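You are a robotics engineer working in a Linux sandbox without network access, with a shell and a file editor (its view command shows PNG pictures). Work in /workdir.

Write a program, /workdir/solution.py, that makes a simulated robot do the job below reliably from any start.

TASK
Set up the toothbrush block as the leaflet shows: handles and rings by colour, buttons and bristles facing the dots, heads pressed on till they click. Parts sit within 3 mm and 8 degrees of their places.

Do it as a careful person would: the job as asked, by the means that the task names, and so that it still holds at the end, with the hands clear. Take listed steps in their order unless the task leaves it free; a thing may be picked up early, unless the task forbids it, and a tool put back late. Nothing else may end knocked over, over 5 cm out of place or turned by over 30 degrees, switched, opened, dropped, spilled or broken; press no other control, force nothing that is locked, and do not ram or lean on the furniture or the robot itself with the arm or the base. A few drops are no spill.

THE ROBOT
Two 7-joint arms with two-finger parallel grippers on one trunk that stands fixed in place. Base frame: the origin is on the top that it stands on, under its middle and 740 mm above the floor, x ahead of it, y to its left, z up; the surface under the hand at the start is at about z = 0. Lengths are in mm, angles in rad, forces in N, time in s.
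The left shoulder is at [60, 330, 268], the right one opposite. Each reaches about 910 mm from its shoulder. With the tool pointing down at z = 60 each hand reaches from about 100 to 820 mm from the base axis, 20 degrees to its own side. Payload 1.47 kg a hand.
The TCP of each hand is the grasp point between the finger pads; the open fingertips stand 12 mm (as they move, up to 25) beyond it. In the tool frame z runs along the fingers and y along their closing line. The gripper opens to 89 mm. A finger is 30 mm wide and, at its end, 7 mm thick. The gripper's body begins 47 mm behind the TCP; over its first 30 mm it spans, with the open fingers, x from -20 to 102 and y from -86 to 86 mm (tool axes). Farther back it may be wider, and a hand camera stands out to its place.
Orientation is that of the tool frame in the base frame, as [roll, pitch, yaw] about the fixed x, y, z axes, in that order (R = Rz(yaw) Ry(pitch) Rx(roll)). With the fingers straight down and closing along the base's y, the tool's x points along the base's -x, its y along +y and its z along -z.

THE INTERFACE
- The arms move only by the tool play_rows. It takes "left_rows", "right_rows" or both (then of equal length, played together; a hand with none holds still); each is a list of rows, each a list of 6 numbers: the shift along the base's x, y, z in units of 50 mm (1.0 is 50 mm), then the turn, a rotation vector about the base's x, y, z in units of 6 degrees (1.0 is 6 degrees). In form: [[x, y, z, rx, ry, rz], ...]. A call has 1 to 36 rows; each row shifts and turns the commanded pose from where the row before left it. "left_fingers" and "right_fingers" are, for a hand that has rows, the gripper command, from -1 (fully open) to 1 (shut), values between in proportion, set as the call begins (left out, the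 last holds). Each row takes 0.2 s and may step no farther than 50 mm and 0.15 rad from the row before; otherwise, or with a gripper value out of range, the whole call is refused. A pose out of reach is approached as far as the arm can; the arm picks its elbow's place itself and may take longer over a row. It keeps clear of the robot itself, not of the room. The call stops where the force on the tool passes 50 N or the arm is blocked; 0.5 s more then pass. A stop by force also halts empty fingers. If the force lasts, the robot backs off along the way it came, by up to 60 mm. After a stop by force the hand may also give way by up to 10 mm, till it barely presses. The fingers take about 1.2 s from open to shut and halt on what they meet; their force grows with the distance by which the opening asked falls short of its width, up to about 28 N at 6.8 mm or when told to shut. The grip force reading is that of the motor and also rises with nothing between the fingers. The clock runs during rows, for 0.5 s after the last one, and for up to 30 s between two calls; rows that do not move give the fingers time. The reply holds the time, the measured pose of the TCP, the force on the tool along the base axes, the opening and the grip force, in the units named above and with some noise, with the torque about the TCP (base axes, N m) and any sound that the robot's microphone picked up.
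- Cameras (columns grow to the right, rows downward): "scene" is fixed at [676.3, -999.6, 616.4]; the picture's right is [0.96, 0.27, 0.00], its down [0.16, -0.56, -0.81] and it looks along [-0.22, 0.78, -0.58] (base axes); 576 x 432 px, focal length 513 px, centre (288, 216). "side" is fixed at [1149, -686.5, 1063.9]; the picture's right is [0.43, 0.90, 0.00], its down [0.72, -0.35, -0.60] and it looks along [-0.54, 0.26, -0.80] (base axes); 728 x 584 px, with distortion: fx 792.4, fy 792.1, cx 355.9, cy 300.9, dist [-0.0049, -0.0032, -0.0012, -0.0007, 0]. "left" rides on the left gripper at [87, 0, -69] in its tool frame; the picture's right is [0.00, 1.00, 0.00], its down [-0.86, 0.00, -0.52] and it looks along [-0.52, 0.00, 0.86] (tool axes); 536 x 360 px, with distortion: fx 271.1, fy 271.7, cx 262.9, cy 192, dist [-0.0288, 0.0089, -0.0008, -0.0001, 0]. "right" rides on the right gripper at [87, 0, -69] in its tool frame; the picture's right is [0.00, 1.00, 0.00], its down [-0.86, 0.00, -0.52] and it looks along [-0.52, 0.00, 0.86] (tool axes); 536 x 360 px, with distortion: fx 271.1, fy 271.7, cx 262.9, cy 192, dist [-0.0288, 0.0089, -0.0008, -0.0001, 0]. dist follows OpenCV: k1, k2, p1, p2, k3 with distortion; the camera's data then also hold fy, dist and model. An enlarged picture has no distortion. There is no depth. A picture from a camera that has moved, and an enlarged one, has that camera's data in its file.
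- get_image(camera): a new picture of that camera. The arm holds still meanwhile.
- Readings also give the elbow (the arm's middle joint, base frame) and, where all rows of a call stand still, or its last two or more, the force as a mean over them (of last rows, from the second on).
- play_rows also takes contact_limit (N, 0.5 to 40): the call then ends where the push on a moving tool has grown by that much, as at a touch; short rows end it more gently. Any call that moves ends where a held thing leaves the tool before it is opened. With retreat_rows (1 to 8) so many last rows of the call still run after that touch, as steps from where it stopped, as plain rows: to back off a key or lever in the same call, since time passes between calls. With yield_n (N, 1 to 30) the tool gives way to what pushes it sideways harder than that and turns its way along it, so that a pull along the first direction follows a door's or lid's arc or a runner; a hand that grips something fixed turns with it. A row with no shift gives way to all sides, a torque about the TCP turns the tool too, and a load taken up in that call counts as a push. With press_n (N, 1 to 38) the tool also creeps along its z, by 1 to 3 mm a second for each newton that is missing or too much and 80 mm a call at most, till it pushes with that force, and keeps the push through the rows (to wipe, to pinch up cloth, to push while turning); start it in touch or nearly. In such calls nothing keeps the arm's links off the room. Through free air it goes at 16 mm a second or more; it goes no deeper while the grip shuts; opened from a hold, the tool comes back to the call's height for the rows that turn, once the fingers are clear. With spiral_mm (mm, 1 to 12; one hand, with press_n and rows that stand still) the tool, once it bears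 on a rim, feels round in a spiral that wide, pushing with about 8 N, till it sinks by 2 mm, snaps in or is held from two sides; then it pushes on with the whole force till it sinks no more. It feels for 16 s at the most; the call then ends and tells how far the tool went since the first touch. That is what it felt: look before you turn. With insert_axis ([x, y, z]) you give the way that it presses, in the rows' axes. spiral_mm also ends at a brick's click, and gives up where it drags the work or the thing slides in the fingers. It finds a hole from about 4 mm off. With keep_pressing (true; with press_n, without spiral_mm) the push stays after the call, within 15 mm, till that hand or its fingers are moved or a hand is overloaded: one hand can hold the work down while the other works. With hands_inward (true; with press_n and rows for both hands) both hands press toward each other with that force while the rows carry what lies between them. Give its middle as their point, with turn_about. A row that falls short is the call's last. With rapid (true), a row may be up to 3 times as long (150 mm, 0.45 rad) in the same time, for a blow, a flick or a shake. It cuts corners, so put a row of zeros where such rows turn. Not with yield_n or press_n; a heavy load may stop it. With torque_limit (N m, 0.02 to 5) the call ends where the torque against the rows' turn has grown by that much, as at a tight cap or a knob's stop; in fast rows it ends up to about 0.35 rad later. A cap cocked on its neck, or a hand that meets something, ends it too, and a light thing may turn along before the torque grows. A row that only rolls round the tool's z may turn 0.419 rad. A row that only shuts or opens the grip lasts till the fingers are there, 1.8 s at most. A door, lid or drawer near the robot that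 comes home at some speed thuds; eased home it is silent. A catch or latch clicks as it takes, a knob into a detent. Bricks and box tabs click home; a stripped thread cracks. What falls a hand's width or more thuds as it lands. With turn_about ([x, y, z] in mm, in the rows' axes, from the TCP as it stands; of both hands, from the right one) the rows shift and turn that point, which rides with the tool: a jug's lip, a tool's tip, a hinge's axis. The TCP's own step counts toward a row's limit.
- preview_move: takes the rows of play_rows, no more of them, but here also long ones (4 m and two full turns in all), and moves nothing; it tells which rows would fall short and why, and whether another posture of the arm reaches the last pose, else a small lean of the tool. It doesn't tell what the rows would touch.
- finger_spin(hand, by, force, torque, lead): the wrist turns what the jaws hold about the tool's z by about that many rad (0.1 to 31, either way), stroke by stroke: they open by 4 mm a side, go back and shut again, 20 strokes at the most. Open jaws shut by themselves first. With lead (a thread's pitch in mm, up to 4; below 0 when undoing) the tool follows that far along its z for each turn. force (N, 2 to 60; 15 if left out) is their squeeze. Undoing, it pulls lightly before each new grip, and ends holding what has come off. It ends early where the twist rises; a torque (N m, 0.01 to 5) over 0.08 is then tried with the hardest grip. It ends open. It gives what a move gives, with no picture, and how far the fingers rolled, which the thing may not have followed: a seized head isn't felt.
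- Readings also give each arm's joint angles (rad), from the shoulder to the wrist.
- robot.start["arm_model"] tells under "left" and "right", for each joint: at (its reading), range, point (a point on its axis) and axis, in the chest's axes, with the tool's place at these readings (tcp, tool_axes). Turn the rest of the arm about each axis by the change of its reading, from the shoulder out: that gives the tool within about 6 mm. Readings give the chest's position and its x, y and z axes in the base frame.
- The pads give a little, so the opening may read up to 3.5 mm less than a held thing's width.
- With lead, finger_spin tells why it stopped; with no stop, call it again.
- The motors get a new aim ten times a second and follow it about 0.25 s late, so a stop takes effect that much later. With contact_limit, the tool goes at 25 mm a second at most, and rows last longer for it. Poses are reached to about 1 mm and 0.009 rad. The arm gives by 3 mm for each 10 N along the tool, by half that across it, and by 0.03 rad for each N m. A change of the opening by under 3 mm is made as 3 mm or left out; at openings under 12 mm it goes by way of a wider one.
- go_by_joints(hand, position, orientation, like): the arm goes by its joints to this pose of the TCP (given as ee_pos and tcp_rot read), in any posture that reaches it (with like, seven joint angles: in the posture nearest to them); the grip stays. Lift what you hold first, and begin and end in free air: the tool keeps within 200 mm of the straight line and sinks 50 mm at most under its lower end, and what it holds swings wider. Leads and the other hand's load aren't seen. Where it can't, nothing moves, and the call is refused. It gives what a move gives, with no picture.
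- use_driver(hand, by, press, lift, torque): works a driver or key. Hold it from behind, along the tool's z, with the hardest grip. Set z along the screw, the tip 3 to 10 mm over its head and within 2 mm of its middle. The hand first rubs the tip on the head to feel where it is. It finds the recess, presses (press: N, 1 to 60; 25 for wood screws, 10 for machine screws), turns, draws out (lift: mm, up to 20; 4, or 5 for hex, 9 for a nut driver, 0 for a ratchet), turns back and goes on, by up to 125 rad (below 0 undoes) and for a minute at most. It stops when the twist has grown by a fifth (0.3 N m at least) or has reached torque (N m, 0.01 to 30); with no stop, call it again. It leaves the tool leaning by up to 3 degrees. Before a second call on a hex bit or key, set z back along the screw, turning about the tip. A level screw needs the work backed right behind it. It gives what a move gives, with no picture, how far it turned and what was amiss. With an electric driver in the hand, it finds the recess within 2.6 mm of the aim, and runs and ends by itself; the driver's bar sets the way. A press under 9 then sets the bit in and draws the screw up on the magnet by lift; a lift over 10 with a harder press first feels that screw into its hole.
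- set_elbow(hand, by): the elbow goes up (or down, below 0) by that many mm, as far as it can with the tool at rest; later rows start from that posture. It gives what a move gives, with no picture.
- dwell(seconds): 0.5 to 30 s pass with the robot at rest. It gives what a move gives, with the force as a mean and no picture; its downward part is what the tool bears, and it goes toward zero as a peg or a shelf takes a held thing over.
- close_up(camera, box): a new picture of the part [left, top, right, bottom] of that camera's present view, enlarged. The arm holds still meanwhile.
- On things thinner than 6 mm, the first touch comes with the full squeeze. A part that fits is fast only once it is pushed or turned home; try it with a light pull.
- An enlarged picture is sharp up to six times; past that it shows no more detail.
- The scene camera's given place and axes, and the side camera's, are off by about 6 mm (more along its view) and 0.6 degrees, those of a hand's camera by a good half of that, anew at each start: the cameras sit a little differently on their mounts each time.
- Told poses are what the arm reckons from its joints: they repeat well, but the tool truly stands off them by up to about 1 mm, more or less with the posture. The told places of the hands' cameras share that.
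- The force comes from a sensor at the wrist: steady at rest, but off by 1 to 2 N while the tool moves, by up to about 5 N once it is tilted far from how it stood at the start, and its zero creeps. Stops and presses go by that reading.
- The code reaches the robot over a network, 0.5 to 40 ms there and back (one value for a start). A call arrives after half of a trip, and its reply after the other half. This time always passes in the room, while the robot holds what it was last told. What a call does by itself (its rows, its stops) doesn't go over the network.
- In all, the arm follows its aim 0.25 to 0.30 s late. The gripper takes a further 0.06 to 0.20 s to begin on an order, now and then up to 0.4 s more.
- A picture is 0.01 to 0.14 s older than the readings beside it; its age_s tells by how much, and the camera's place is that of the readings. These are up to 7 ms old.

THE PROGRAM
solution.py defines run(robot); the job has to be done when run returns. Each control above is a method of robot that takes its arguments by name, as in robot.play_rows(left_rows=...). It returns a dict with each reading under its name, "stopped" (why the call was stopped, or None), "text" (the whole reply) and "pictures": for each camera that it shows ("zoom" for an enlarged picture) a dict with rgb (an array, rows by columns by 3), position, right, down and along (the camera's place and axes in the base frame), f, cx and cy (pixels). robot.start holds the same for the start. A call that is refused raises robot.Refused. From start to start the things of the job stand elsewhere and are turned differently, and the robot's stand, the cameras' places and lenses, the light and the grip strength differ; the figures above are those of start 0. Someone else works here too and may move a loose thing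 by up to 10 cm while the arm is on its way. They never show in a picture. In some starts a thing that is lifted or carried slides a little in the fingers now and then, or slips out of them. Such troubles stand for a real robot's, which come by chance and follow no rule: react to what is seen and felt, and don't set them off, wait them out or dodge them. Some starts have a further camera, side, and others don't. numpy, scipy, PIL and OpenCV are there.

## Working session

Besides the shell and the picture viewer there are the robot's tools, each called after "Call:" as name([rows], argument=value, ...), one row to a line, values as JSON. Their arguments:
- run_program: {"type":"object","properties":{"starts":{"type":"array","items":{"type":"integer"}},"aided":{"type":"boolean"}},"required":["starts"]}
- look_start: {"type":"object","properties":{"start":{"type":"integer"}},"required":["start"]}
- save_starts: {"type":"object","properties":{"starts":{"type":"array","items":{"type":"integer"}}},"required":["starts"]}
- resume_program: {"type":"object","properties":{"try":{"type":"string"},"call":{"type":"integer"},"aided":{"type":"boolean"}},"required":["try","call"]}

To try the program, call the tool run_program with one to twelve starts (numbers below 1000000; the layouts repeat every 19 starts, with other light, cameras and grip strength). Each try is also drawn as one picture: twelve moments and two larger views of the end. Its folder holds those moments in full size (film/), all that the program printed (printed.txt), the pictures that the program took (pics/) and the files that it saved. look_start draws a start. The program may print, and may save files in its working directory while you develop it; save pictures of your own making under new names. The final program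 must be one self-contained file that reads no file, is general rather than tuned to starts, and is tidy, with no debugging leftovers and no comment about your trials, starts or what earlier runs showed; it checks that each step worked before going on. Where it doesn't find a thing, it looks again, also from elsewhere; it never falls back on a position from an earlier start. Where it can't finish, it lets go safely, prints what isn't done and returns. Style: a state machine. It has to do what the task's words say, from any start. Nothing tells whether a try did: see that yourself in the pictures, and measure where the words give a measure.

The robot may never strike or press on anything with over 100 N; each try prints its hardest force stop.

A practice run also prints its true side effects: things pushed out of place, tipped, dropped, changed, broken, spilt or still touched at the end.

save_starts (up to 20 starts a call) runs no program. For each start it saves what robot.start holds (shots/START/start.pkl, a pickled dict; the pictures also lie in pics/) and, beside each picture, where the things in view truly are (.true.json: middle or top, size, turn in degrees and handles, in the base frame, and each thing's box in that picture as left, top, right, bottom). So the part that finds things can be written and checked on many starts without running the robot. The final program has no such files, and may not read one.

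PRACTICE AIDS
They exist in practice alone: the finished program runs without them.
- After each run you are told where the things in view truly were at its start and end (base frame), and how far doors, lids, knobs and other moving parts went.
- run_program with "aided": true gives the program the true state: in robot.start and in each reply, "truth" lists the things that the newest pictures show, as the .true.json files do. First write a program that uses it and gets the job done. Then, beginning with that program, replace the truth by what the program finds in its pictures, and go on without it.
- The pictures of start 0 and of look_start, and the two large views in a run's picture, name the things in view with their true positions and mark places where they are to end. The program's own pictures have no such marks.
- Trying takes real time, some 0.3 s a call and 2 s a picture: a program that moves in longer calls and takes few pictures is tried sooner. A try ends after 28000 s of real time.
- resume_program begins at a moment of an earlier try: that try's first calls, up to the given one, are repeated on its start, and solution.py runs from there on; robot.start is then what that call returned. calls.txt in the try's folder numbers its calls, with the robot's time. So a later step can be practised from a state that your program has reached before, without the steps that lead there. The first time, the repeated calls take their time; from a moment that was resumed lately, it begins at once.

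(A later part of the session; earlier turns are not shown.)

```bash
cd /workdir; cat > tab.py <<'E'
import json,glob,pickle
for s in range(19):
    th={}
    for f in sorted(glob.glob(f'shots/{s}/pics/*.true.json')):
        for t in json.load(open(f))['things']:
            th[(t['name'],tuple(t['centre']))]=t
    d=pickle.load(open(f'shots/{s}/start.pkl','rb'))
    print('==',s,d['left_ee_pos'],d['right_ee_pos'],d['chest position'],d['chest axes'][0],{c:(p['rgb'].shape[:2],p['position'].round().tolist(),p['f']) for c,p in d['pictures'].items()})
    for k in sorted(th):
        t=th[k]; print('   ',t['name'],t['centre'],t['size'],t['yaw'],t['tilt'],{a:b for a,b in t.items() if a not in('name','centre','size','yaw','tilt','foot_top_z','box')} or '')
E
python3 tab.py; python3 -c "
from PIL import Image
for cam in ['side','scene']:
  for k in range(4):
    ims=[Image.open(f'shots/{s}/pics/000_{cam}.png').resize((660,520)) for s in range(k*6,min(19,k*6+6))]
    M=Image.new('RGB',(1980,1040))
    for i,im in enumerate(ims): M.paste(im,(i%3*660,i//3*520))
    M.save(f'/tmp/m_{cam}{k}.png')
"; python3 -c "import cv2,scipy,numpy;print(cv2.__version__,scipy.__version__,numpy.__version__)"; python3 -c "import torch" ; python3 -c "import sklearn"; python3 -c "import mujoco"; which gcc g++
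```

```text
== 0 [461.5, -30.0, 327.3] [413.3, -489.6, 309.4] [-0.1, 0.1, 267.8] [1.0, 0.0004, 0.0] {'scene': ((432, 576), [676.0, -1000.0, 616.0], 512.7), 'right': ((360, 536), [326.0, -490.0, 378.0], 271.1), 'left': ((360, 536), [375.0, -30.0, 396.0], 271.1), 'side': ((584, 728), [1149.0, -686.0, 1064.0], 792.4)}
    brush cover [617.0, -299.0, 18.0] [27.0, 27.0, 36.0] -72.0 0 
    brush cover [749.0, -458.0, 18.0] [27.0, 27.0, 36.0] 25.0 0 
    brush head [505.0, -421.0, 44.0] [15.0, 16.0, 69.0] -75.0 0 
    brush head [541.0, -457.0, 44.0] [15.0, 16.0, 69.0] -10.0 0 
    leaflet [599.0, -25.0, 133.0] [420.0, 193.0, 265.0] -46.0 0 
    mint toothpaste tube [442.0, -113.0, 65.0] [46.0, 30.0, 130.0] -166.0 0 
    pink marker ring [703.0, -529.0, 3.0] [20.0, 20.0, 6.0] 134.0 0 
    pink toothbrush handle [178.0, -194.0, 79.0] [27.0, 27.0, 158.0] -92.0 0 
    rinsing beaker [318.0, -379.0, 43.0] [59.0, 59.0, 85.0] -4.0 0 
    teal marker ring [673.0, -488.0, 3.0] [20.0, 20.0, 6.0] -168.0 0 
    teal toothbrush handle [275.0, -232.0, 79.0] [27.0, 27.0, 158.0] -19.0 0 
    toothbrush block [425.0, -259.0, 15.0] [256.0, 84.0, 30.0] -46.0 0 
== 1 [457.4, 235.5, 298.0] [371.5, -124.6, 330.7] [-0.1, 0.0, 268.0] [1.0, -0.0002, 0.0] {'scene': ((432, 576), [420.0, -629.0, 794.0], 485.6), 'right': ((360, 536), [284.0, -124.0, 400.0], 271.1), 'left': ((360, 536), [371.0, 236.0, 367.0], 271.1), 'side': ((584, 728), [-21.0, -53.0, 1069.0], 558.5)}
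    brush cover [243.0, -425.0, 18.0] [27.0, 27.0, 36.0] -105.0 0 
    brush cover [390.0, -181.0, 18.0] [27.0, 27.0, 36.0] -14.0 0 
    brush head [209.0, -206.0, 44.0] [15.0, 16.0, 69.0] -55.0 0 
    brush head [209.0, -155.0, 44.0] [15.0, 16.0, 69.0] -120.0 0 
    leaflet [558.0, 59.0, 133.0] [420.0, 193.0, 265.0] -92.0 0 
    mint toothpaste tube [259.0, 316.0, 65.0] [46.0, 30.0, 130.0] 90.0 0 
    pink marker ring [143.0, -188.0, 3.0] [20.0, 20.0, 6.0] 36.0 0 
    pink toothbrush handle [308.0, 378.0, 79.0] [27.0, 27.0, 158.0] -91.0 0 
    rinsing beaker [310.0, -330.0, 43.0] [59.0, 59.0, 85.0] -100.0 0 
    teal marker ring [83.0, -179.0, 3.0] [20.0, 20.0, 6.0] -155.0 0 
    teal toothbrush handle [165.0, 242.0, 79.0] [27.0, 27.0, 158.0] -33.0 0 
    toothbrush block [262.0, 82.0, 15.0] [256.0, 84.0, 30.0] -129.0 0 
== 2 [463.1, -11.9, 307.8] [356.5, -401.9, 338.2] [0.1, 0.1, 268.2] [1.0, 0.0004, 0.0] {'scene': ((432, 576), [-84.0, 81.0, 877.0], 451.8), 'right': ((360, 536), [270.0, -402.0, 406.0], 271.1), 'left': ((360, 536), [376.0, -12.0, 377.0], 271.1), 'side': ((584, 728), [684.0, -562.0, 876.0], 633.1)}
    brush cover [477.0, -497.0, 18.0] [27.0, 27.0, 36.0] -110.0 0 
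    brush cover [570.0, -228.0, 18.0] [27.0, 27.0, 36.0] 7.0 0 
    brush head [434.0, -350.0, 44.0] [15.0, 16.0, 69.0] -75.0 0 
    brush head [470.0, -386.0, 44.0] [15.0, 16.0, 69.0] -10.0 0 
    leaflet [577.0, 20.0, 133.0] [420.0, 193.0, 265.0] -54.0 0 
    mint toothpaste tube [188.0, -105.0, 65.0] [46.0, 30.0, 130.0] 91.0 0 
    pink marker ring [564.0, -369.0, 3.0] [20.0, 20.0, 6.0] -98.0 0 
    pink toothbrush handle [109.0, 20.0, 79.0] [27.0, 27.0, 158.0] -82.0 0 
    rinsing beaker [321.0, -454.0, 43.0] [59.0, 59.0, 85.0] -107.0 0 
    teal marker ring [533.0, -468.0, 13.0] [20.0, 20.0, 6.0] 27.0 0 
    teal toothbrush handle [98.0, -128.0, 79.0] [27.0, 27.0, 158.0] -3.0 0 
    toothbrush block [343.0, -192.0, 15.0] [256.0, 84.0, 30.0] -180.0 0 
== 3 [424.2, 486.3, 315.2] [390.6, -28.0, 280.3] [0.0, -0.1, 268.1] [1.0, -0.0002, 0.0] {'scene': ((432, 576), [461.0, -625.0, 742.0], 481.9), 'right': ((360, 536), [304.0, -28.0, 350.0], 271.1), 'left': ((360, 536), [338.0, 487.0, 384.0], 271.1), 'side': ((584, 728), [-493.0, -601.0, 353.0], 682.3)}
    brush cover [321.0, -311.0, 18.0] [27.0, 27.0, 36.0] 176.0 0 
    brush cover [435.0, -113.0, 18.0] [27.0, 27.0, 36.0] -118.0 0 
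    brush head [209.0, -106.0, 44.0] [15.0, 16.0, 69.0] -55.0 0 
    brush head [209.0, -55.0, 44.0] [15.0, 16.0, 69.0] -120.0 0 
    leaflet [554.0, 268.0, 133.0] [420.0, 193.0, 265.0] -88.0 0 
    mint toothpaste tube [241.0, 455.0, 65.0] [46.0, 30.0, 130.0] -104.0 0 
    pink marker ring [100.0, -214.0, 3.0] [20.0, 20.0, 6.0] 7.0 0 
    pink toothbrush handle [227.0, 396.0, 79.0] [27.0, 27.0, 158.0] -112.0 0 
    rinsing beaker [157.0, 43.0, 43.0] [59.0, 59.0, 85.0] 35.0 0 
    teal marker ring [90.0, -165.0, 3.0] [20.0, 20.0, 6.0] -118.0 0 
    teal toothbrush handle [193.0, 241.0, 79.0] [27.0, 27.0, 158.0] -64.0 0 
    toothbrush block [319.0, 182.0, 15.0] [256.0, 84.0, 30.0] -112.0 0 
== 4 [426.8, 481.5, 272.6] [462.6, 23.5, 275.5] [-0.1, 0.1, 267.9] [1.0, 0.0, 0.0] {'scene': ((432, 576), [846.0, 457.0, 713.0], 497.4), 'right': ((360, 536), [375.0, 24.0, 345.0], 271.1), 'left': ((360, 536), [340.0, 482.0, 342.0], 271.1), 'side': ((584, 728), [-713.0, -116.0, 926.0], 792.4)}
    brush cover [184.0, -7.0, 18.0] [27.0, 27.0, 36.0] -149.0 0 
    brush cover [281.0, -11.0, 18.0] [27.0, 27.0, 36.0] 94.0 0 
    brush head [144.0, 60.0, 44.0] [15.0, 16.0, 69.0] -100.0 0 
    brush head [180.0, 96.0, 44.0] [15.0, 16.0, 69.0] -165.0 0 
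    leaflet [555.0, -2.0, 133.0] [420.0, 193.0, 265.0] -137.0 0 
    mint toothpaste tube [300.0, 428.0, 65.0] [46.0, 30.0, 130.0] 30.0 0 
    pink marker ring [121.0, -45.0, 3.0] [20.0, 20.0, 6.0] -65.0 0 
    pink toothbrush handle [526.0, 268.0, 79.0] [27.0, 27.0, 158.0] -159.0 0 
    rinsing beaker [108.0, -129.0, 43.0] [59.0, 59.0, 85.0] 15.0 0 
    teal marker ring [70.0, 189.0, 3.0] [20.0, 20.0, 6.0] 128.0 0 
    teal toothbrush handle [421.0, 325.0, 79.0] [27.0, 27.0, 158.0] -98.0 0 
    toothbrush block [348.0, 162.0, 15.0] [256.0, 84.0, 30.0] 167.0 0 
== 5 [462.2, -18.5, 335.8] [186.9, -709.8, 285.0] [0.0, -0.1, 268.0] [1.0, 0.0004, 0.0] {'scene': ((432, 576), [1065.0, -477.0, 684.0], 472.6), 'right': ((360, 536), [100.0, -710.0, 354.0], 271.1), 'left': ((360, 536), [374.0, -18.0, 404.0], 271.1), 'side': ((584, 728), [283.0, -1105.0, 684.0], 666.9)}
    brush cover [338.0, -413.0, 18.0] [27.0, 27.0, 36.0] 97.0 0 
    brush cover [698.0, -366.0, 18.0] [27.0, 27.0, 36.0] 32.0 0 
    brush head [470.0, -456.0, 44.0] [15.0, 16.0, 69.0] -75.0 0 
    brush head [506.0, -492.0, 44.0] [15.0, 16.0, 69.0] -10.0 0 
    leaflet [532.0, -91.0, 133.0] [420.0, 193.0, 265.0] -62.0 0 
    mint toothpaste tube [261.0, -92.0, 65.0] [46.0, 30.0, 130.0] -59.0 0 
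    pink marker ring [412.0, -684.0, 3.0] [20.0, 20.0, 6.0] 116.0 0 
    pink toothbrush handle [95.0, -132.0, 79.0] [27.0, 27.0, 158.0] -83.0 0 
    rinsing beaker [577.0, -690.0, 43.0] [59.0, 59.0, 85.0] 63.0 0 
    teal marker ring [552.0, -552.0, 13.0] [20.0, 20.0, 6.0] -130.0 0 
    teal toothbrush handle [159.0, -174.0, 79.0] [27.0, 27.0, 158.0] 15.0 0 
    toothbrush block [301.0, -307.0, 15.0] [256.0, 84.0, 30.0] 40.0 0 
== 6 [462.5, -23.0, 302.7] [358.7, -472.6, 355.5] [0.0, -0.0, 268.0] [1.0, 0.0004, 0.0] {'scene': ((432, 576), [792.0, -633.0, 774.0], 425.7), 'right': ((360, 536), [272.0, -472.0, 425.0], 271.1), 'left': ((360, 536), [376.0, -23.0, 372.0], 271.1), 'side': ((584, 728), [889.0, -1223.0, 1319.0], 792.4)}
    brush cover [485.0, -172.0, 18.0] [27.0, 27.0, 36.0] -156.0 0 
    brush cover [640.0, -344.0, 18.0] [27.0, 27.0, 36.0] 106.0 0 
    brush head [470.0, -385.0, 44.0] [15.0, 16.0, 69.0] -75.0 0 
    brush head [506.0, -421.0, 44.0] [15.0, 16.0, 69.0] -10.0 0 
    leaflet [573.0, 19.0, 133.0] [420.0, 193.0, 265.0] -34.0 0 
    mint toothpaste tube [207.0, -41.0, 65.0] [46.0, 30.0, 130.0] -68.0 0 
    pink marker ring [620.0, -433.0, 3.0] [20.0, 20.0, 6.0] -25.0 0 
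    pink toothbrush handle [129.0, -184.0, 79.0] [27.0, 27.0, 158.0] -67.0 0 
    rinsing beaker [552.0, -249.0, 43.0] [59.0, 59.0, 85.0] -163.0 0 
    teal marker ring [397.0, -438.0, 3.0] [20.0, 20.0, 6.0] 35.0 0 
    teal toothbrush handle [134.0, -93.0, 79.0] [27.0, 27.0, 158.0] -49.0 0 
    toothbrush block [358.0, -178.0, 15.0] [256.0, 84.0, 30.0] -51.0 0 
== 7 [371.9, 509.3, 356.3] [462.5, 3.7, 348.5] [-0.1, 0.0, 268.0] [1.0, 0.0002, 0.0] {'scene': ((432, 576), [34.0, -192.0, 914.0], 461.3), 'right': ((360, 536), [376.0, 4.0, 418.0], 271.1), 'left': ((360, 536), [285.0, 510.0, 425.0], 271.1), 'side': ((584, 728), [866.0, 931.0, 368.0], 592.8)}
    brush cover [20.0, 189.0, 18.0] [27.0, 27.0, 36.0] -1.0 0 
    brush cover [314.0, -2.0, 18.0] [27.0, 27.0, 36.0] 70.0 0 
    brush head [144.0, 131.0, 44.0] [15.0, 16.0, 69.0] -100.0 0 
    brush head [180.0, 167.0, 44.0] [15.0, 16.0, 69.0] -165.0 0 
    leaflet [594.0, 185.0, 133.0] [420.0, 193.0, 265.0] -144.0 0 
    mint toothpaste tube [360.0, 531.0, 65.0] [46.0, 30.0, 130.0] 128.0 0 
    pink marker ring [42.0, 69.0, 9.0] [20.0, 20.0, 6.0] -9.0 55 
    pink toothbrush handle [500.0, 430.0, 79.0] [27.0, 27.0, 158.0] -141.0 0 
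    rinsing beaker [166.0, 241.0, 43.0] [59.0, 59.0, 85.0] 147.0 0 
    teal marker ring [110.0, 61.0, 13.0] [20.0, 20.0, 6.0] -131.0 0 
    teal toothbrush handle [458.0, 477.0, 79.0] [27.0, 27.0, 158.0] -99.0 0 
    toothbrush block [306.0, 354.0, 15.0] [256.0, 84.0, 30.0] 163.0 0 
== 8 [462.4, -1.3, 353.1] [325.7, -487.3, 310.7] [0.0, 0.1, 268.1] [1.0, 0.0004, 0.0] {'scene': ((432, 576), [307.0, -1058.0, 762.0], 575.4), 'right': ((360, 536), [239.0, -487.0, 380.0], 271.1), 'left': ((360, 536), [376.0, -1.0, 422.0], 271.1), 'side': ((584, 728), [925.0, -386.0, 882.0], 544.2)}
    brush cover [331.0, -365.0, 18.0] [27.0, 27.0, 36.0] -2.0 0 
    brush cover [419.0, -558.0, 18.0] [27.0, 27.0, 36.0] 140.0 0 
    brush head [505.0, -421.0, 44.0] [15.0, 16.0, 69.0] -75.0 0 
    brush head [541.0, -457.0, 44.0] [15.0, 16.0, 69.0] -10.0 0 
    leaflet [588.0, -40.0, 133.0] [420.0, 193.0, 265.0] -51.0 0 
    mint toothpaste tube [153.0, -81.0, 65.0] [46.0, 30.0, 130.0] -74.0 0 
    pink marker ring [687.0, -497.0, 3.0] [20.0, 20.0, 6.0] 152.0 0 
    pink toothbrush handle [273.0, -148.0, 79.0] [27.0, 27.0, 158.0] -39.0 0 
    rinsing beaker [379.0, -453.0, 43.0] [59.0, 59.0, 85.0] -128.0 0 
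    teal marker ring [751.0, -400.0, 3.0] [20.0, 20.0, 6.0] -60.0 0 
    teal toothbrush handle [207.0, -257.0, 79.0] [27.0, 27.0, 158.0] -34.0 0 
    toothbrush block [431.0, -253.0, 15.0] [256.0, 84.0, 30.0] 144.0 0 
== 9 [361.3, 393.0, 310.5] [386.9, 58.8, 323.3] [0.0, -0.0, 267.9] [1.0, 0.0002, 0.0] {'scene': ((432, 576), [-534.0, 47.0, 1136.0], 593.5), 'right': ((360, 536), [300.0, 59.0, 393.0], 271.1), 'left': ((360, 536), [275.0, 393.0, 379.0], 271.1), 'side': ((584, 728), [885.0, 446.0, 873.0], 598.3)}
    brush cover [34.0, 141.0, 18.0] [27.0, 27.0, 36.0] 110.0 0 
    brush cover [248.0, 39.0, 18.0] [27.0, 27.0, 36.0] 9.0 0 
    brush head [144.0, 60.0, 44.0] [15.0, 16.0, 69.0] -100.0 0 
    brush head [180.0, 96.0, 44.0] [15.0, 16.0, 69.0] -165.0 0 
    leaflet [629.0, 35.0, 133.0] [420.0, 193.0, 265.0] -141.0 0 
    mint toothpaste tube [687.0, 354.0, 65.0] [46.0, 30.0, 130.0] 71.0 0 
    pink marker ring [175.0, -58.0, 3.0] [20.0, 20.0, 6.0] 104.0 0 
    pink toothbrush handle [587.0, 290.0, 79.0] [27.0, 27.0, 158.0] -180.0 0 
    rinsing beaker [243.0, -134.0, 43.0] [59.0, 59.0, 85.0] -6.0 0 
    teal marker ring [100.0, 176.0, 3.0] [20.0, 20.0, 6.0] 20.0 0 
    teal toothbrush handle [529.0, 337.0, 79.0] [27.0, 27.0, 158.0] -73.0 0 
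    toothbrush block [375.0, 230.0, 15.0] [256.0, 84.0, 30.0] 54.0 0 
== 10 [390.2, -36.7, 327.2] [386.6, -475.2, 290.8] [0.0, 0.0, 268.0] [1.0, 0.0004, 0.0] {'scene': ((432, 576), [548.0, -1111.0, 637.0], 516.8), 'right': ((360, 536), [300.0, -475.0, 360.0], 271.1), 'left': ((360, 536), [304.0, -36.0, 396.0], 271.1), 'side': ((584, 728), [656.0, -1751.0, 1012.0], 792.4)}
    brush cover [526.0, -551.0, 18.0] [27.0, 27.0, 36.0] 57.0 0 
    brush cover [789.0, -516.0, 18.0] [27.0, 27.0, 36.0] 98.0 0 
    brush head [505.0, -421.0, 44.0] [15.0, 16.0, 69.0] -75.0 0 
    brush head [541.0, -457.0, 44.0] [15.0, 16.0, 69.0] -10.0 0 
    leaflet [612.0, -60.0, 133.0] [420.0, 193.0, 265.0] -50.0 0 
    mint toothpaste tube [396.0, -77.0, 65.0] [46.0, 30.0, 130.0] -98.0 0 
    pink marker ring [584.0, -625.0, 3.0] [20.0, 20.0, 6.0] -52.0 0 
    pink toothbrush handle [103.0, -102.0, 79.0] [27.0, 27.0, 158.0] -89.0 0 
    rinsing beaker [692.0, -497.0, 43.0] [59.0, 59.0, 85.0] 35.0 0 
    teal marker ring [577.0, -473.0, 13.0] [20.0, 20.0, 6.0] -41.0 0 
    teal toothbrush handle [194.0, -132.0, 79.0] [27.0, 27.0, 158.0] -44.0 0 
    toothbrush block [397.0, -308.0, 15.0] [256.0, 84.0, 30.0] -3.0 0 
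== 11 [462.3, -18.4, 324.8] [372.0, -440.8, 343.4] [0.0, -0.0, 267.8] [1.0, 0.0004, 0.0] {'scene': ((432, 576), [881.0, -405.0, 813.0], 398.6), 'right': ((360, 536), [286.0, -440.0, 412.0], 271.1), 'left': ((360, 536), [376.0, -18.0, 394.0], 271.1), 'side': ((584, 728), [445.0, -1014.0, 506.0], 699.4)}
    brush cover [492.0, -211.0, 18.0] [27.0, 27.0, 36.0] -147.0 0 
    brush cover [665.0, -324.0, 18.0] [27.0, 27.0, 36.0] 59.0 0 
    brush head [399.0, -385.0, 44.0] [15.0, 16.0, 69.0] -75.0 0 
    brush head [435.0, -421.0, 44.0] [15.0, 16.0, 69.0] -10.0 0 
    leaflet [510.0, -30.0, 133.0] [420.0, 193.0, 265.0] -46.0 0 
    mint toothpaste tube [125.0, 122.0, 65.0] [46.0, 30.0, 130.0] -117.0 0 
    pink marker ring [368.0, -532.0, 3.0] [20.0, 20.0, 6.0] -34.0 0 
    pink toothbrush handle [95.0, -15.0, 79.0] [27.0, 27.0, 158.0] -82.0 0 
    rinsing beaker [265.0, -455.0, 43.0] [59.0, 59.0, 85.0] 56.0 0 
    teal marker ring [460.0, -378.0, 3.0] [20.0, 20.0, 6.0] 173.0 0 
    teal toothbrush handle [187.0, 9.0, 79.0] [27.0, 27.0, 158.0] -38.0 0 
    toothbrush block [287.0, -203.0, 15.0] [256.0, 84.0, 30.0] 152.0 0 
== 12 [387.8, -53.3, 335.0] [391.2, -447.8, 333.6] [-0.2, -0.0, 268.1] [1.0, 0.0004, 0.0] {'scene': ((432, 576), [409.0, -1084.0, 714.0], 536.5), 'right': ((360, 536), [304.0, -448.0, 403.0], 271.1), 'left': ((360, 536), [301.0, -53.0, 404.0], 271.1), 'side': ((584, 728), [-251.0, 176.0, 711.0], 732.2)}
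    brush cover [285.0, -352.0, 18.0] [27.0, 27.0, 36.0] -150.0 0 
    brush cover [552.0, -240.0, 18.0] [27.0, 27.0, 36.0] -154.0 0 
    brush head [470.0, -385.0, 44.0] [15.0, 16.0, 69.0] -75.0 0 
    brush head [506.0, -421.0, 44.0] [15.0, 16.0, 69.0] -10.0 0 
    leaflet [584.0, 14.0, 133.0] [420.0, 193.0, 265.0] -47.0 0 
    mint toothpaste tube [112.0, -50.0, 65.0] [46.0, 30.0, 130.0] -50.0 0 
    pink marker ring [598.0, -481.0, 13.0] [20.0, 20.0, 6.0] -154.0 0 
    pink toothbrush handle [125.0, 20.0, 79.0] [27.0, 27.0, 158.0] -84.0 0 
    rinsing beaker [757.0, -433.0, 43.0] [59.0, 59.0, 85.0] 54.0 0 
    teal marker ring [391.0, -420.0, 3.0] [20.0, 20.0, 6.0] 25.0 0 
    teal toothbrush handle [177.0, -137.0, 79.0] [27.0, 27.0, 158.0] -28.0 0 
    toothbrush block [352.0, -176.0, 15.0] [256.0, 84.0, 30.0] -110.0 0 
== 13 [389.0, -44.3, 325.0] [418.3, -482.8, 281.9] [0.1, 0.2, 268.1] [1.0, 0.0004, 0.0] {'scene': ((432, 576), [948.0, -748.0, 724.0], 417.9), 'right': ((360, 536), [331.0, -482.0, 351.0], 271.1), 'left': ((360, 536), [303.0, -44.0, 394.0], 271.1), 'side': ((584, 728), [524.0, -1447.0, 1371.0], 792.4)}
    brush cover [429.0, -98.0, 18.0] [27.0, 27.0, 36.0] -43.0 0 
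    brush cover [657.0, -600.0, 18.0] [27.0, 27.0, 36.0] -93.0 0 
    brush head [470.0, -385.0, 44.0] [15.0, 16.0, 69.0] -75.0 0 
    brush head [506.0, -421.0, 44.0] [15.0, 16.0, 69.0] -10.0 0 
    leaflet [571.0, 19.0, 133.0] [420.0, 193.0, 265.0] -45.0 0 
    mint toothpaste tube [213.0, 92.0, 65.0] [46.0, 30.0, 130.0] -175.0 0 
    pink marker ring [640.0, -481.0, 3.0] [20.0, 20.0, 6.0] 90.0 0 
    pink toothbrush handle [288.0, -9.0, 79.0] [27.0, 27.0, 158.0] -84.0 0 
    rinsing beaker [666.0, -276.0, 43.0] [59.0, 59.0, 85.0] -46.0 0 
    teal marker ring [417.0, -376.0, 3.0] [20.0, 20.0, 6.0] -29.0 0 
    teal toothbrush handle [175.0, -222.0, 79.0] [27.0, 27.0, 158.0] -37.0 0 
    toothbrush block [332.0, -217.0, 15.0] [256.0, 84.0, 30.0] -44.0 0 
== 14 [386.7, -62.0, 302.0] [351.6, -543.3, 250.2] [0.0, 0.2, 268.1] [1.0, 0.0004, 0.0] {'scene': ((432, 576), [718.0, -1170.0, 948.0], 593.5), 'right': ((360, 536), [265.0, -543.0, 319.0], 271.1), 'left': ((360, 536), [300.0, -62.0, 371.0], 271.1), 'side': ((584, 728), [1110.0, -596.0, 1048.0], 792.4)}
    brush cover [483.0, -249.0, 18.0] [27.0, 27.0, 36.0] -171.0 0 
    brush cover [523.0, -550.0, 18.0] [27.0, 27.0, 36.0] 69.0 0 
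    brush head [470.0, -385.0, 44.0] [15.0, 16.0, 69.0] -75.0 0 
    brush head [506.0, -421.0, 44.0] [15.0, 16.0, 69.0] -10.0 0 
    leaflet [621.0, -31.0, 133.0] [420.0, 193.0, 265.0] -41.0 0 
    mint toothpaste tube [63.0, -219.0, 65.0] [46.0, 30.0, 130.0] -154.0 0 
    pink marker ring [559.0, -502.0, 13.0] [20.0, 20.0, 6.0] -48.0 0 
    pink toothbrush handle [159.0, -4.0, 79.0] [27.0, 27.0, 158.0] -45.0 0 
    rinsing beaker [548.0, -319.0, 43.0] [59.0, 59.0, 85.0] 64.0 0 
    teal marker ring [415.0, -467.0, 3.0] [20.0, 20.0, 6.0] 106.0 0 
    teal toothbrush handle [275.0, -23.0, 79.0] [27.0, 27.0, 158.0] -44.0 0 
    toothbrush block [322.0, -157.0, 15.0] [256.0, 84.0, 30.0] -164.0 0 
== 15 [371.6, 497.4, 355.4] [540.0, 7.9, 266.1] [-0.1, -0.1, 267.9] [1.0, 0.0002, 0.0] {'scene': ((432, 576), [823.0, 734.0, 641.0], 571.3), 'right': ((360, 536), [453.0, 8.0, 335.0], 271.1), 'left': ((360, 536), [285.0, 498.0, 424.0], 271.1), 'side': ((584, 728), [47.0, 155.0, 1027.0], 473.5)}
    brush cover [149.0, -57.0, 18.0] [27.0, 27.0, 36.0] 103.0 0 
    brush cover [208.0, 302.0, 18.0] [27.0, 27.0, 36.0] -57.0 0 
    brush head [144.0, 60.0, 44.0] [15.0, 16.0, 69.0] -100.0 0 
    brush head [180.0, 96.0, 44.0] [15.0, 16.0, 69.0] -165.0 0 
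    leaflet [574.0, 18.0, 133.0] [420.0, 193.0, 265.0] -122.0 0 
    mint toothpaste tube [611.0, 323.0, 65.0] [46.0, 30.0, 130.0] 116.0 0 
    pink marker ring [27.0, 109.0, 3.0] [20.0, 20.0, 6.0] 75.0 0 
    pink toothbrush handle [440.0, 489.0, 79.0] [27.0, 27.0, 158.0] -163.0 0 
    rinsing beaker [189.0, -122.0, 43.0] [59.0, 59.0, 85.0] 38.0 0 
    teal marker ring [88.0, 25.0, 13.0] [20.0, 20.0, 6.0] -137.0 0 
    teal toothbrush handle [430.0, 418.0, 79.0] [27.0, 27.0, 158.0] -101.0 0 
    toothbrush block [412.0, 294.0, 15.0] [256.0, 84.0, 30.0] 125.0 0 
== 16 [462.7, -8.1, 305.6] [454.3, -477.4, 327.9] [0.0, 0.1, 267.9] [1.0, 0.0004, 0.0] {'scene': ((432, 576), [-109.0, 187.0, 621.0], 554.9), 'right': ((360, 536), [368.0, -477.0, 397.0], 271.1), 'left': ((360, 536), [376.0, -8.0, 375.0], 271.1), 'side': ((584, 728), [369.0, -1428.0, 797.0], 792.4)}
    brush cover [271.0, -345.0, 18.0] [27.0, 27.0, 36.0] -2.0 0 
    brush cover [520.0, -218.0, 18.0] [27.0, 27.0, 36.0] -56.0 0 
    brush head [505.0, -421.0, 44.0] [15.0, 16.0, 69.0] -75.0 0 
    brush head [541.0, -457.0, 44.0] [15.0, 16.0, 69.0] -10.0 0 
    leaflet [670.0, -97.0, 133.0] [420.0, 193.0, 265.0] -55.0 0 
    mint toothpaste tube [248.0, -41.0, 65.0] [46.0, 30.0, 130.0] -173.0 0 
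    pink marker ring [710.0, -592.0, 3.0] [20.0, 20.0, 6.0] 67.0 0 
    pink toothbrush handle [142.0, -156.0, 79.0] [27.0, 27.0, 158.0] -49.0 0 
    rinsing beaker [646.0, -432.0, 43.0] [59.0, 59.0, 85.0] 24.0 0 
    teal marker ring [480.0, -523.0, 3.0] [20.0, 20.0, 6.0] -93.0 0 
    teal toothbrush handle [229.0, -249.0, 79.0] [27.0, 27.0, 158.0] -48.0 0 
    toothbrush block [428.0, -243.0, 15.0] [256.0, 84.0, 30.0] -47.0 0 
== 17 [388.6, -52.2, 336.2] [361.7, -540.5, 355.1] [0.0, -0.0, 268.0] [1.0, 0.0004, 0.0] {'scene': ((432, 576), [962.0, -1188.0, 887.0], 593.5), 'right': ((360, 536), [275.0, -540.0, 425.0], 271.1), 'left': ((360, 536), [302.0, -52.0, 405.0], 271.1), 'side': ((584, 728), [656.0, -1703.0, 1101.0], 792.4)}
    brush cover [397.0, -453.0, 18.0] [27.0, 27.0, 36.0] -9.0 0 
    brush cover [647.0, -243.0, 18.0] [27.0, 27.0, 36.0] 27.0 0 
    brush head [470.0, -456.0, 44.0] [15.0, 16.0, 69.0] -75.0 0 
    brush head [506.0, -492.0, 44.0] [15.0, 16.0, 69.0] -10.0 0 
    leaflet [507.0, -23.0, 133.0] [420.0, 193.0, 265.0] -36.0 0 
    mint toothpaste tube [92.0, 71.0, 65.0] [46.0, 30.0, 130.0] -126.0 0 
    pink marker ring [671.0, -509.0, 3.0] [20.0, 20.0, 6.0] 47.0 0 
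    pink toothbrush handle [174.0, -91.0, 79.0] [27.0, 27.0, 158.0] -74.0 0 
    rinsing beaker [738.0, -397.0, 43.0] [59.0, 59.0, 85.0] -173.0 0 
    teal marker ring [446.0, -533.0, 3.0] [20.0, 20.0, 6.0] 9.0 0 
    teal toothbrush handle [142.0, -245.0, 79.0] [27.0, 27.0, 158.0] -51.0 0 
    toothbrush block [328.0, -269.0, 15.0] [256.0, 84.0, 30.0] 29.0 0 
== 18 [461.8, -28.4, 263.7] [347.8, -540.6, 356.6] [-0.1, 0.2, 268.0] [1.0, 0.0004, 0.0] {'scene': ((432, 576), [729.0, -707.0, 853.0], 383.9), 'right': ((360, 536), [261.0, -540.0, 426.0], 271.1), 'left': ((360, 536), [374.0, -28.0, 332.0], 271.1), 'side': ((584, 728), [182.0, -427.0, 1036.0], 696.2)}
    brush cover [424.0, -503.0, 18.0] [27.0, 27.0, 36.0] 169.0 0 
    brush cover [689.0, -318.0, 18.0] [27.0, 27.0, 36.0] 107.0 0 
    brush head [434.0, -350.0, 44.0] [15.0, 16.0, 69.0] -75.0 0 
    brush head [470.0, -386.0, 44.0] [15.0, 16.0, 69.0] -10.0 0 
    leaflet [552.0, -84.0, 133.0] [420.0, 193.0, 265.0] -44.0 0 
    mint toothpaste tube [126.0, 23.0, 65.0] [46.0, 30.0, 130.0] 143.0 0 
    pink marker ring [655.0, -511.0, 3.0] [20.0, 20.0, 6.0] -124.0 0 
    pink toothbrush handle [87.0, -134.0, 79.0] [27.0, 27.0, 158.0] -46.0 0 
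    rinsing beaker [486.0, -609.0, 43.0] [59.0, 59.0, 85.0] -170.0 0 
    teal marker ring [556.0, -318.0, 3.0] [20.0, 20.0, 6.0] -80.0 0 
    teal toothbrush handle [259.0, 21.0, 79.0] [27.0, 27.0, 158.0] -6.0 0 
    toothbrush block [290.0, -219.0, 15.0] [256.0, 84.0, 30.0] 4.0 0 
4.12.0 1.16.1 2.3.5Traceback (most recent call last):
  File "<string>", line 1, in <module>
    import torch
ModuleNotFoundError: No module named 'torch'
Traceback (most recent call last):
  File "<string>", line 1, in <module>
    import sklearn
ModuleNotFoundError: No module named 'sklearn'
which: no gcc in (/usr/local/sbin:/usr/local/bin:/usr/sbin:/usr/bin:/sbin:/bin)
which: no g++ in (/usr/local/sbin:/usr/local/bin:/usr/sbin:/usr/bin:/sbin:/bin)
```

View /tmp/m_side0.png

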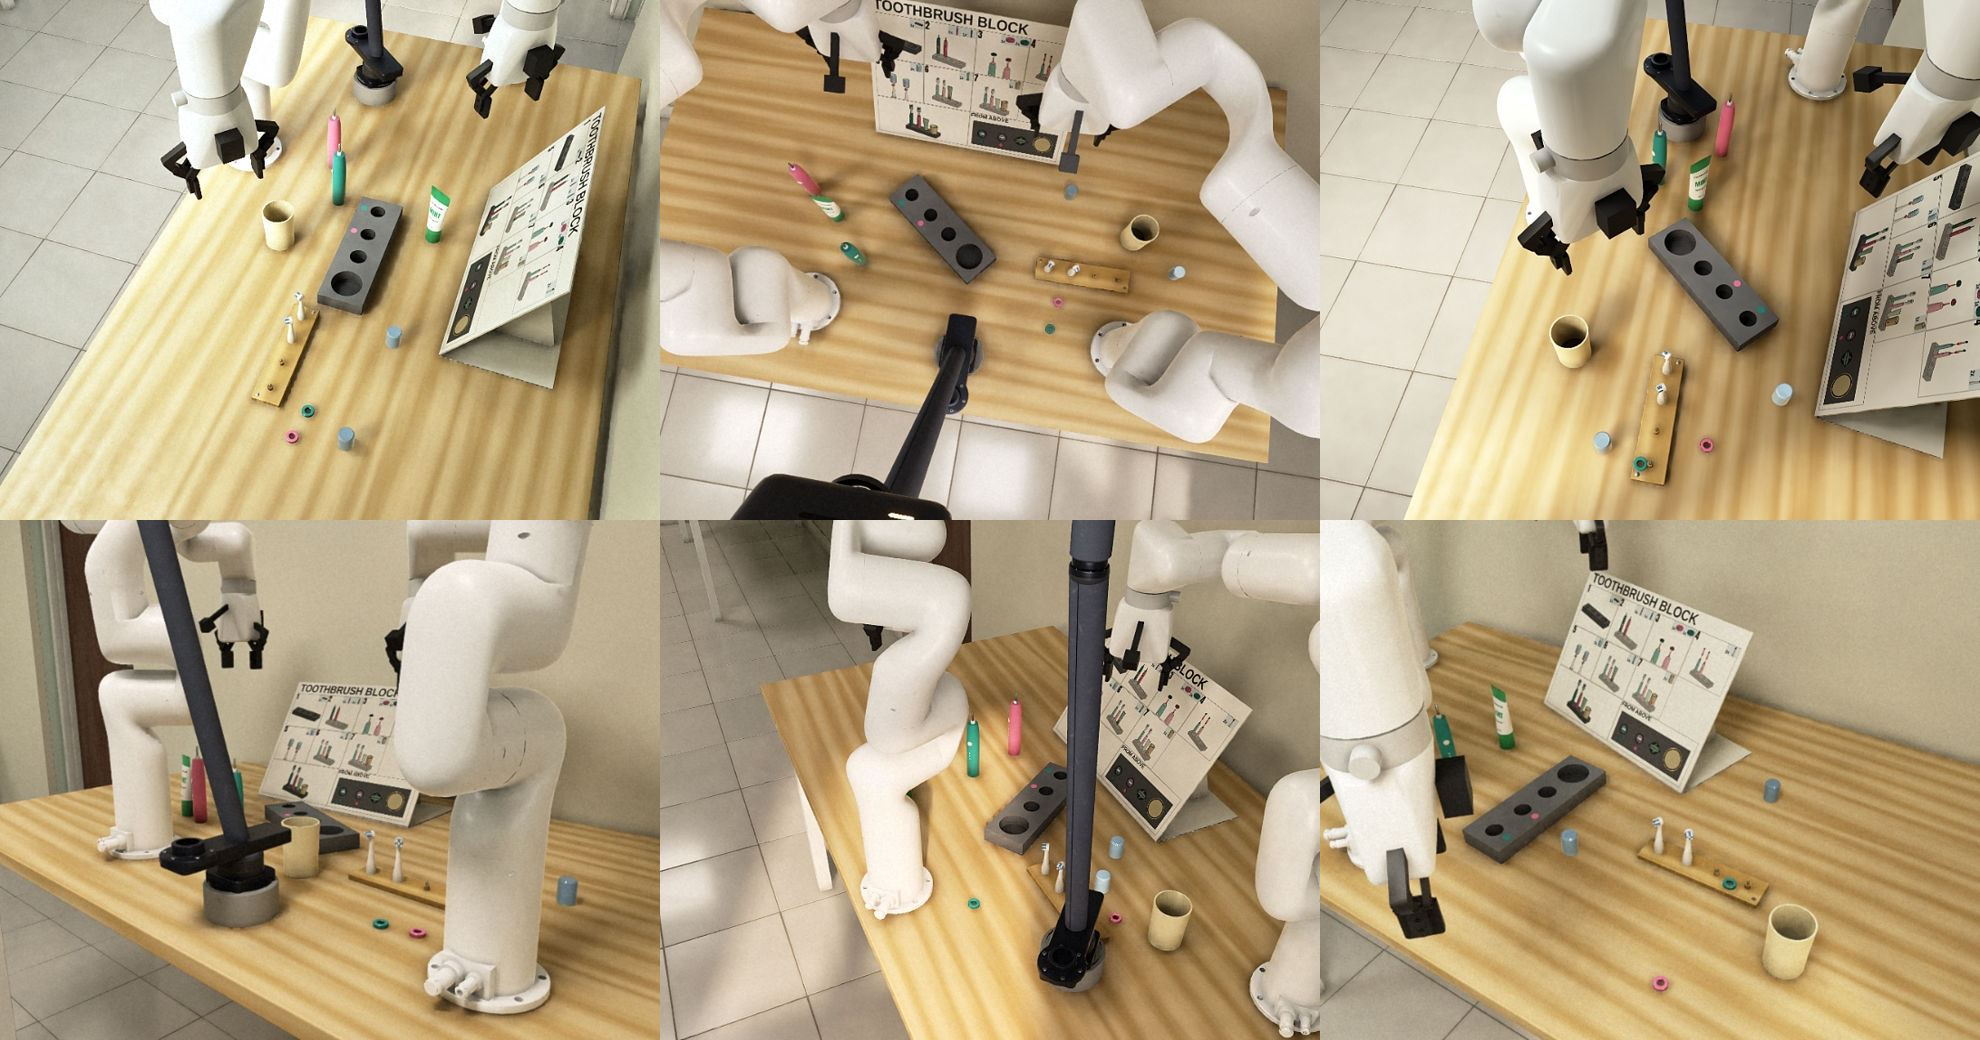

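View /tmp/m_side1.png

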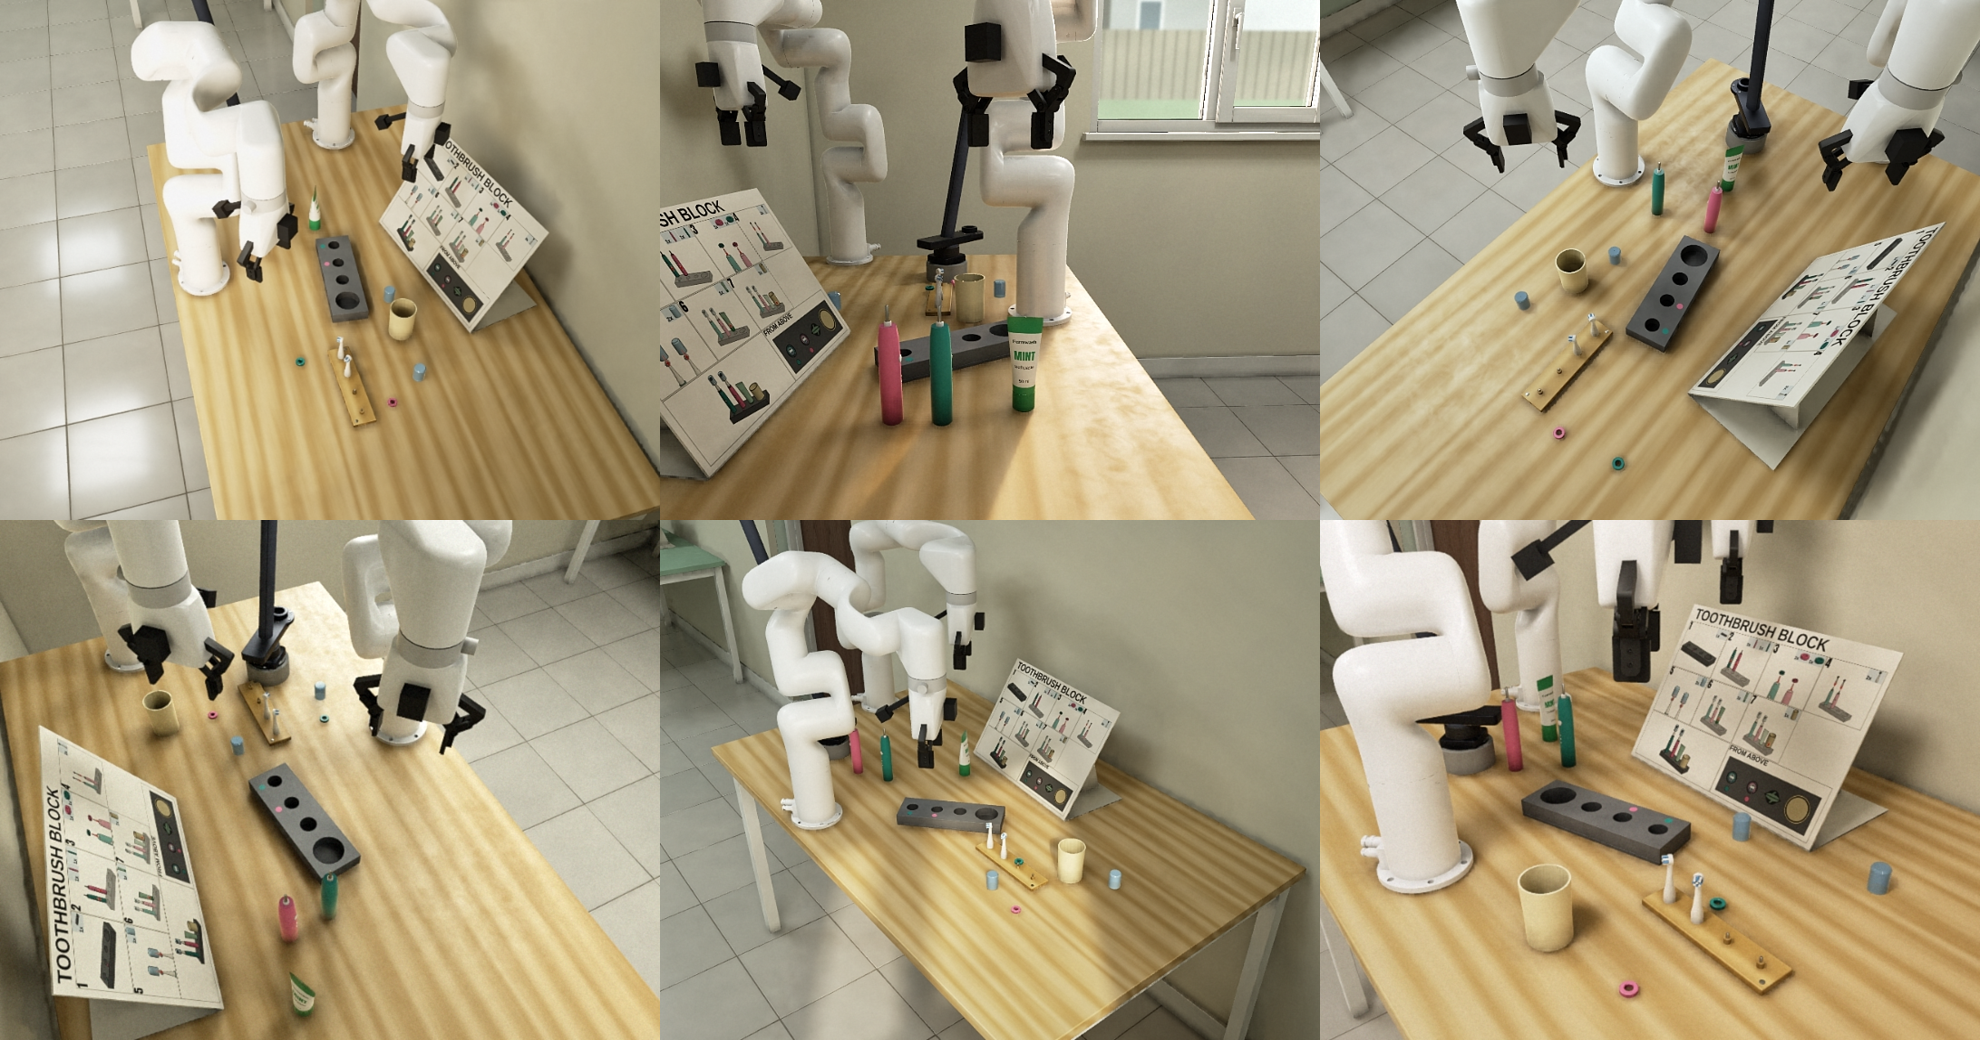

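```bash
cd /workdir; cat > solution.py <<'E'
def run(robot):
    print(robot.start.keys())
    print(robot.start.get('truth'))
    print([a for a in dir(robot) if not a.startswith('_')])
    for box in ([245,50,485,310],[260,70,380,160],[350,90,470,180],[245,130,365,220],[310,140,430,230],[245,180,345,255],[305,200,435,300]):
        r=robot.close_up(camera='side',box=box)
        print(r['text'], {k:(v if k!='rgb' else v.shape) for k,v in r['pictures']['zoom'].items()})
    r=robot.play_rows(right_rows=[[0,0,1,0,0,0]])
    print(r['text'],r.keys(),r['pictures'].keys())
    r=robot.preview_move(right_rows=[[0,0,10,0,0,0],[0,0,0,0,15,0]])
    print(r)
E
```

```text
(no output)
```

Call:
run_program(starts=[5], aided=true)

```text
start 5: the program ran to its end; ended at 1 s after 9 calls; force stops 0; side effects: none; picture: runs/002_start5/film.png
truly, at the start (base frame, mm): toothbrush block middle [301.0, -307.0, 15.0], turned 40.0 degrees; teal toothbrush handle middle [159.0, -174.0, 79.0], turned 15.0 degrees; teal marker ring middle [552.0, -552.0, 13.0], turned -130.0 degrees; brush cover middle [338.0, -413.0, 18.0], turned 97.0 degrees; pink toothbrush handle middle [95.0, -132.0, 79.0], turned -83.0 degrees; pink marker ring middle [412.0, -684.0, 3.0], turned 116.0 degrees; brush cover middle [698.0, -366.0, 18.0], turned 32.0 degrees; rinsing beaker middle [577.0, -690.0, 43.0], turned 63.0 degrees; mint toothpaste tube middle [261.0, -92.0, 65.0], turned -59.0 degrees; brush head middle [470.0, -456.0, 44.0], turned -75.0 degrees; brush head middle [506.0, -492.0, 44.0], turned -10.0 degrees; leaflet middle [532.0, -91.0, 133.0], turned -62.0 degrees
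truly, at the end (base frame, mm): toothbrush block middle [301.0, -307.0, 15.0], turned 40.0 degrees; teal toothbrush handle middle [159.0, -174.0, 79.0], turned 15.0 degrees; teal marker ring middle [552.0, -552.0, 13.0], turned -130.0 degrees; brush cover middle [338.0, -413.0, 18.0], turned 97.0 degrees; pink toothbrush handle middle [95.0, -132.0, 79.0], turned -83.0 degrees; pink marker ring middle [412.0, -684.0, 3.0], turned 116.0 degrees; brush cover middle [698.0, -366.0, 18.0], turned 32.0 degrees; rinsing beaker middle [577.0, -690.0, 43.0], turned 63.0 degrees; mint toothpaste tube middle [261.0, -92.0, 65.0], turned -59.0 degrees; brush head middle [470.0, -456.0, 44.0], turned -75.0 degrees; brush head middle [506.0, -492.0, 44.0], turned -10.0 degrees; leaflet middle [532.0, -91.0, 133.0], turned -62.0 degrees
s', 'left_elbow', 'right_ee_pos', 'right_tcp_rot', 'right_wrist_force', 'right_moment', 'right_grip_width', 'right_grip_force', 'right_joint angles', 'right_elbow', "right joints allow a turn about the tool's z of", 'chest position', 'chest axes', 'truth', 'pictures']) dict_keys([])
{'stopped': None, 'text': 'right hand would fall short: row 1, 2 (row 1: the arm is stretched; short by 251.0 mm and 0.0 rad; no clear posture reaches the last pose from here; it does with the tool turned by [0.0, 0.367, 0.367] rad about the base axes)', 'right hand would fall short': 'row 1, 2 (row 1: the arm is stretched; short by 251.0 mm and 0.0 rad; no clear posture reaches the last pose from here; it does with the tool turned by [0.0, 0.367, 0.367] rad about the base axes)', 'truth': [{'name': 'toothbrush block', 'centre': [301.0, -307.0, 15.0], 'size': [256.0, 84.0, 30.0], 'yaw': 40.0, 'tilt': 0, 'foot_top_z': [0.0, 30.0]}, {'name': 'teal toothbrush handle', 'centre':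 [159.0, -174.0, 79.0], 'size': [27.0, 27.0, 158.0], 'yaw': 15.0, 'tilt': 0, 'foot_top_z': [0.0, 158.0]}, {'name': 'teal marker ring', 'centre': [552.0, -552.0, 13.0], 'size': [20.0, 20.0, 6.0], 'yaw': -130.0, 'tilt': 0, 'foot_top_z': [10.0, 16.0]}, {'name': 'brush cover', 'centre': [338.0, -413.0, 18.0], 'size': [27.0, 27.0, 36.0], 'yaw': 97.0, 'tilt': 0, 'foot_top_z': [0.0, 36.0]}, {'name': 'pink toothbrush handle', 'centre': [95.0, -132.0, 79.0], 'size': [27.0, 27.0, 158.0], 'yaw': -83.0, 'tilt': 0, 'foot_top_z': [0.0, 158.0]}, {'name': 'pink marker ring', 'centre': [412.0, -684.0, 3.0], 'size': [20.0, 20.0, 6.0], 'yaw': 116.0, 'tilt': 0, 'foot_top_z': [0.0, 6.0]}, {'name': 'brush cover', 'centre': [698.0, -366.0, 18.0], 'size': [27.0, 27.0, 36.0], 'yaw': 32.0, 'tilt': 0, 'foot_top_z': [0.0, 36.0]}, {'name': 'rinsing beaker', 'centre': [577.0, -690.0, 43.0], 'size': [59.0, 59.0, 85.0], 'yaw': 63.0, 'tilt': 0, 'foot_top_z': [0.0, 85.0]}, {'name': 'mint toothpaste tube', 'centre': [261.0, -92.0, 65.0], 'size': [46.0, 30.0, 130.0], 'yaw': -59.0, 'tilt': 0, 'foot_top_z': [0.0, 130.0]}, {'name': 'brush head', 'centre': [470.0, -456.0, 44.0], 'size': [15.0, 16.0, 69.0], 'yaw': -75.0, 'tilt': 0, 'foot_top_z': [10.0, 79.0]}, {'name': 'brush head', 'centre': [506.0, -492.0, 44.0], 'size': [15.0, 16.0, 69.0], 'yaw': -10.0, 'tilt': 0, 'foot_top_z': [10.0, 79.0]}, {'name': 'leaflet', 'centre': [532.0, -91.0, 133.0], 'size': [420.0, 193.0, 265.0], 'yaw': -62.0, 'tilt': 0, 'foot_top_z': [0.0, 265.0]}], 'pictures': {}}
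```

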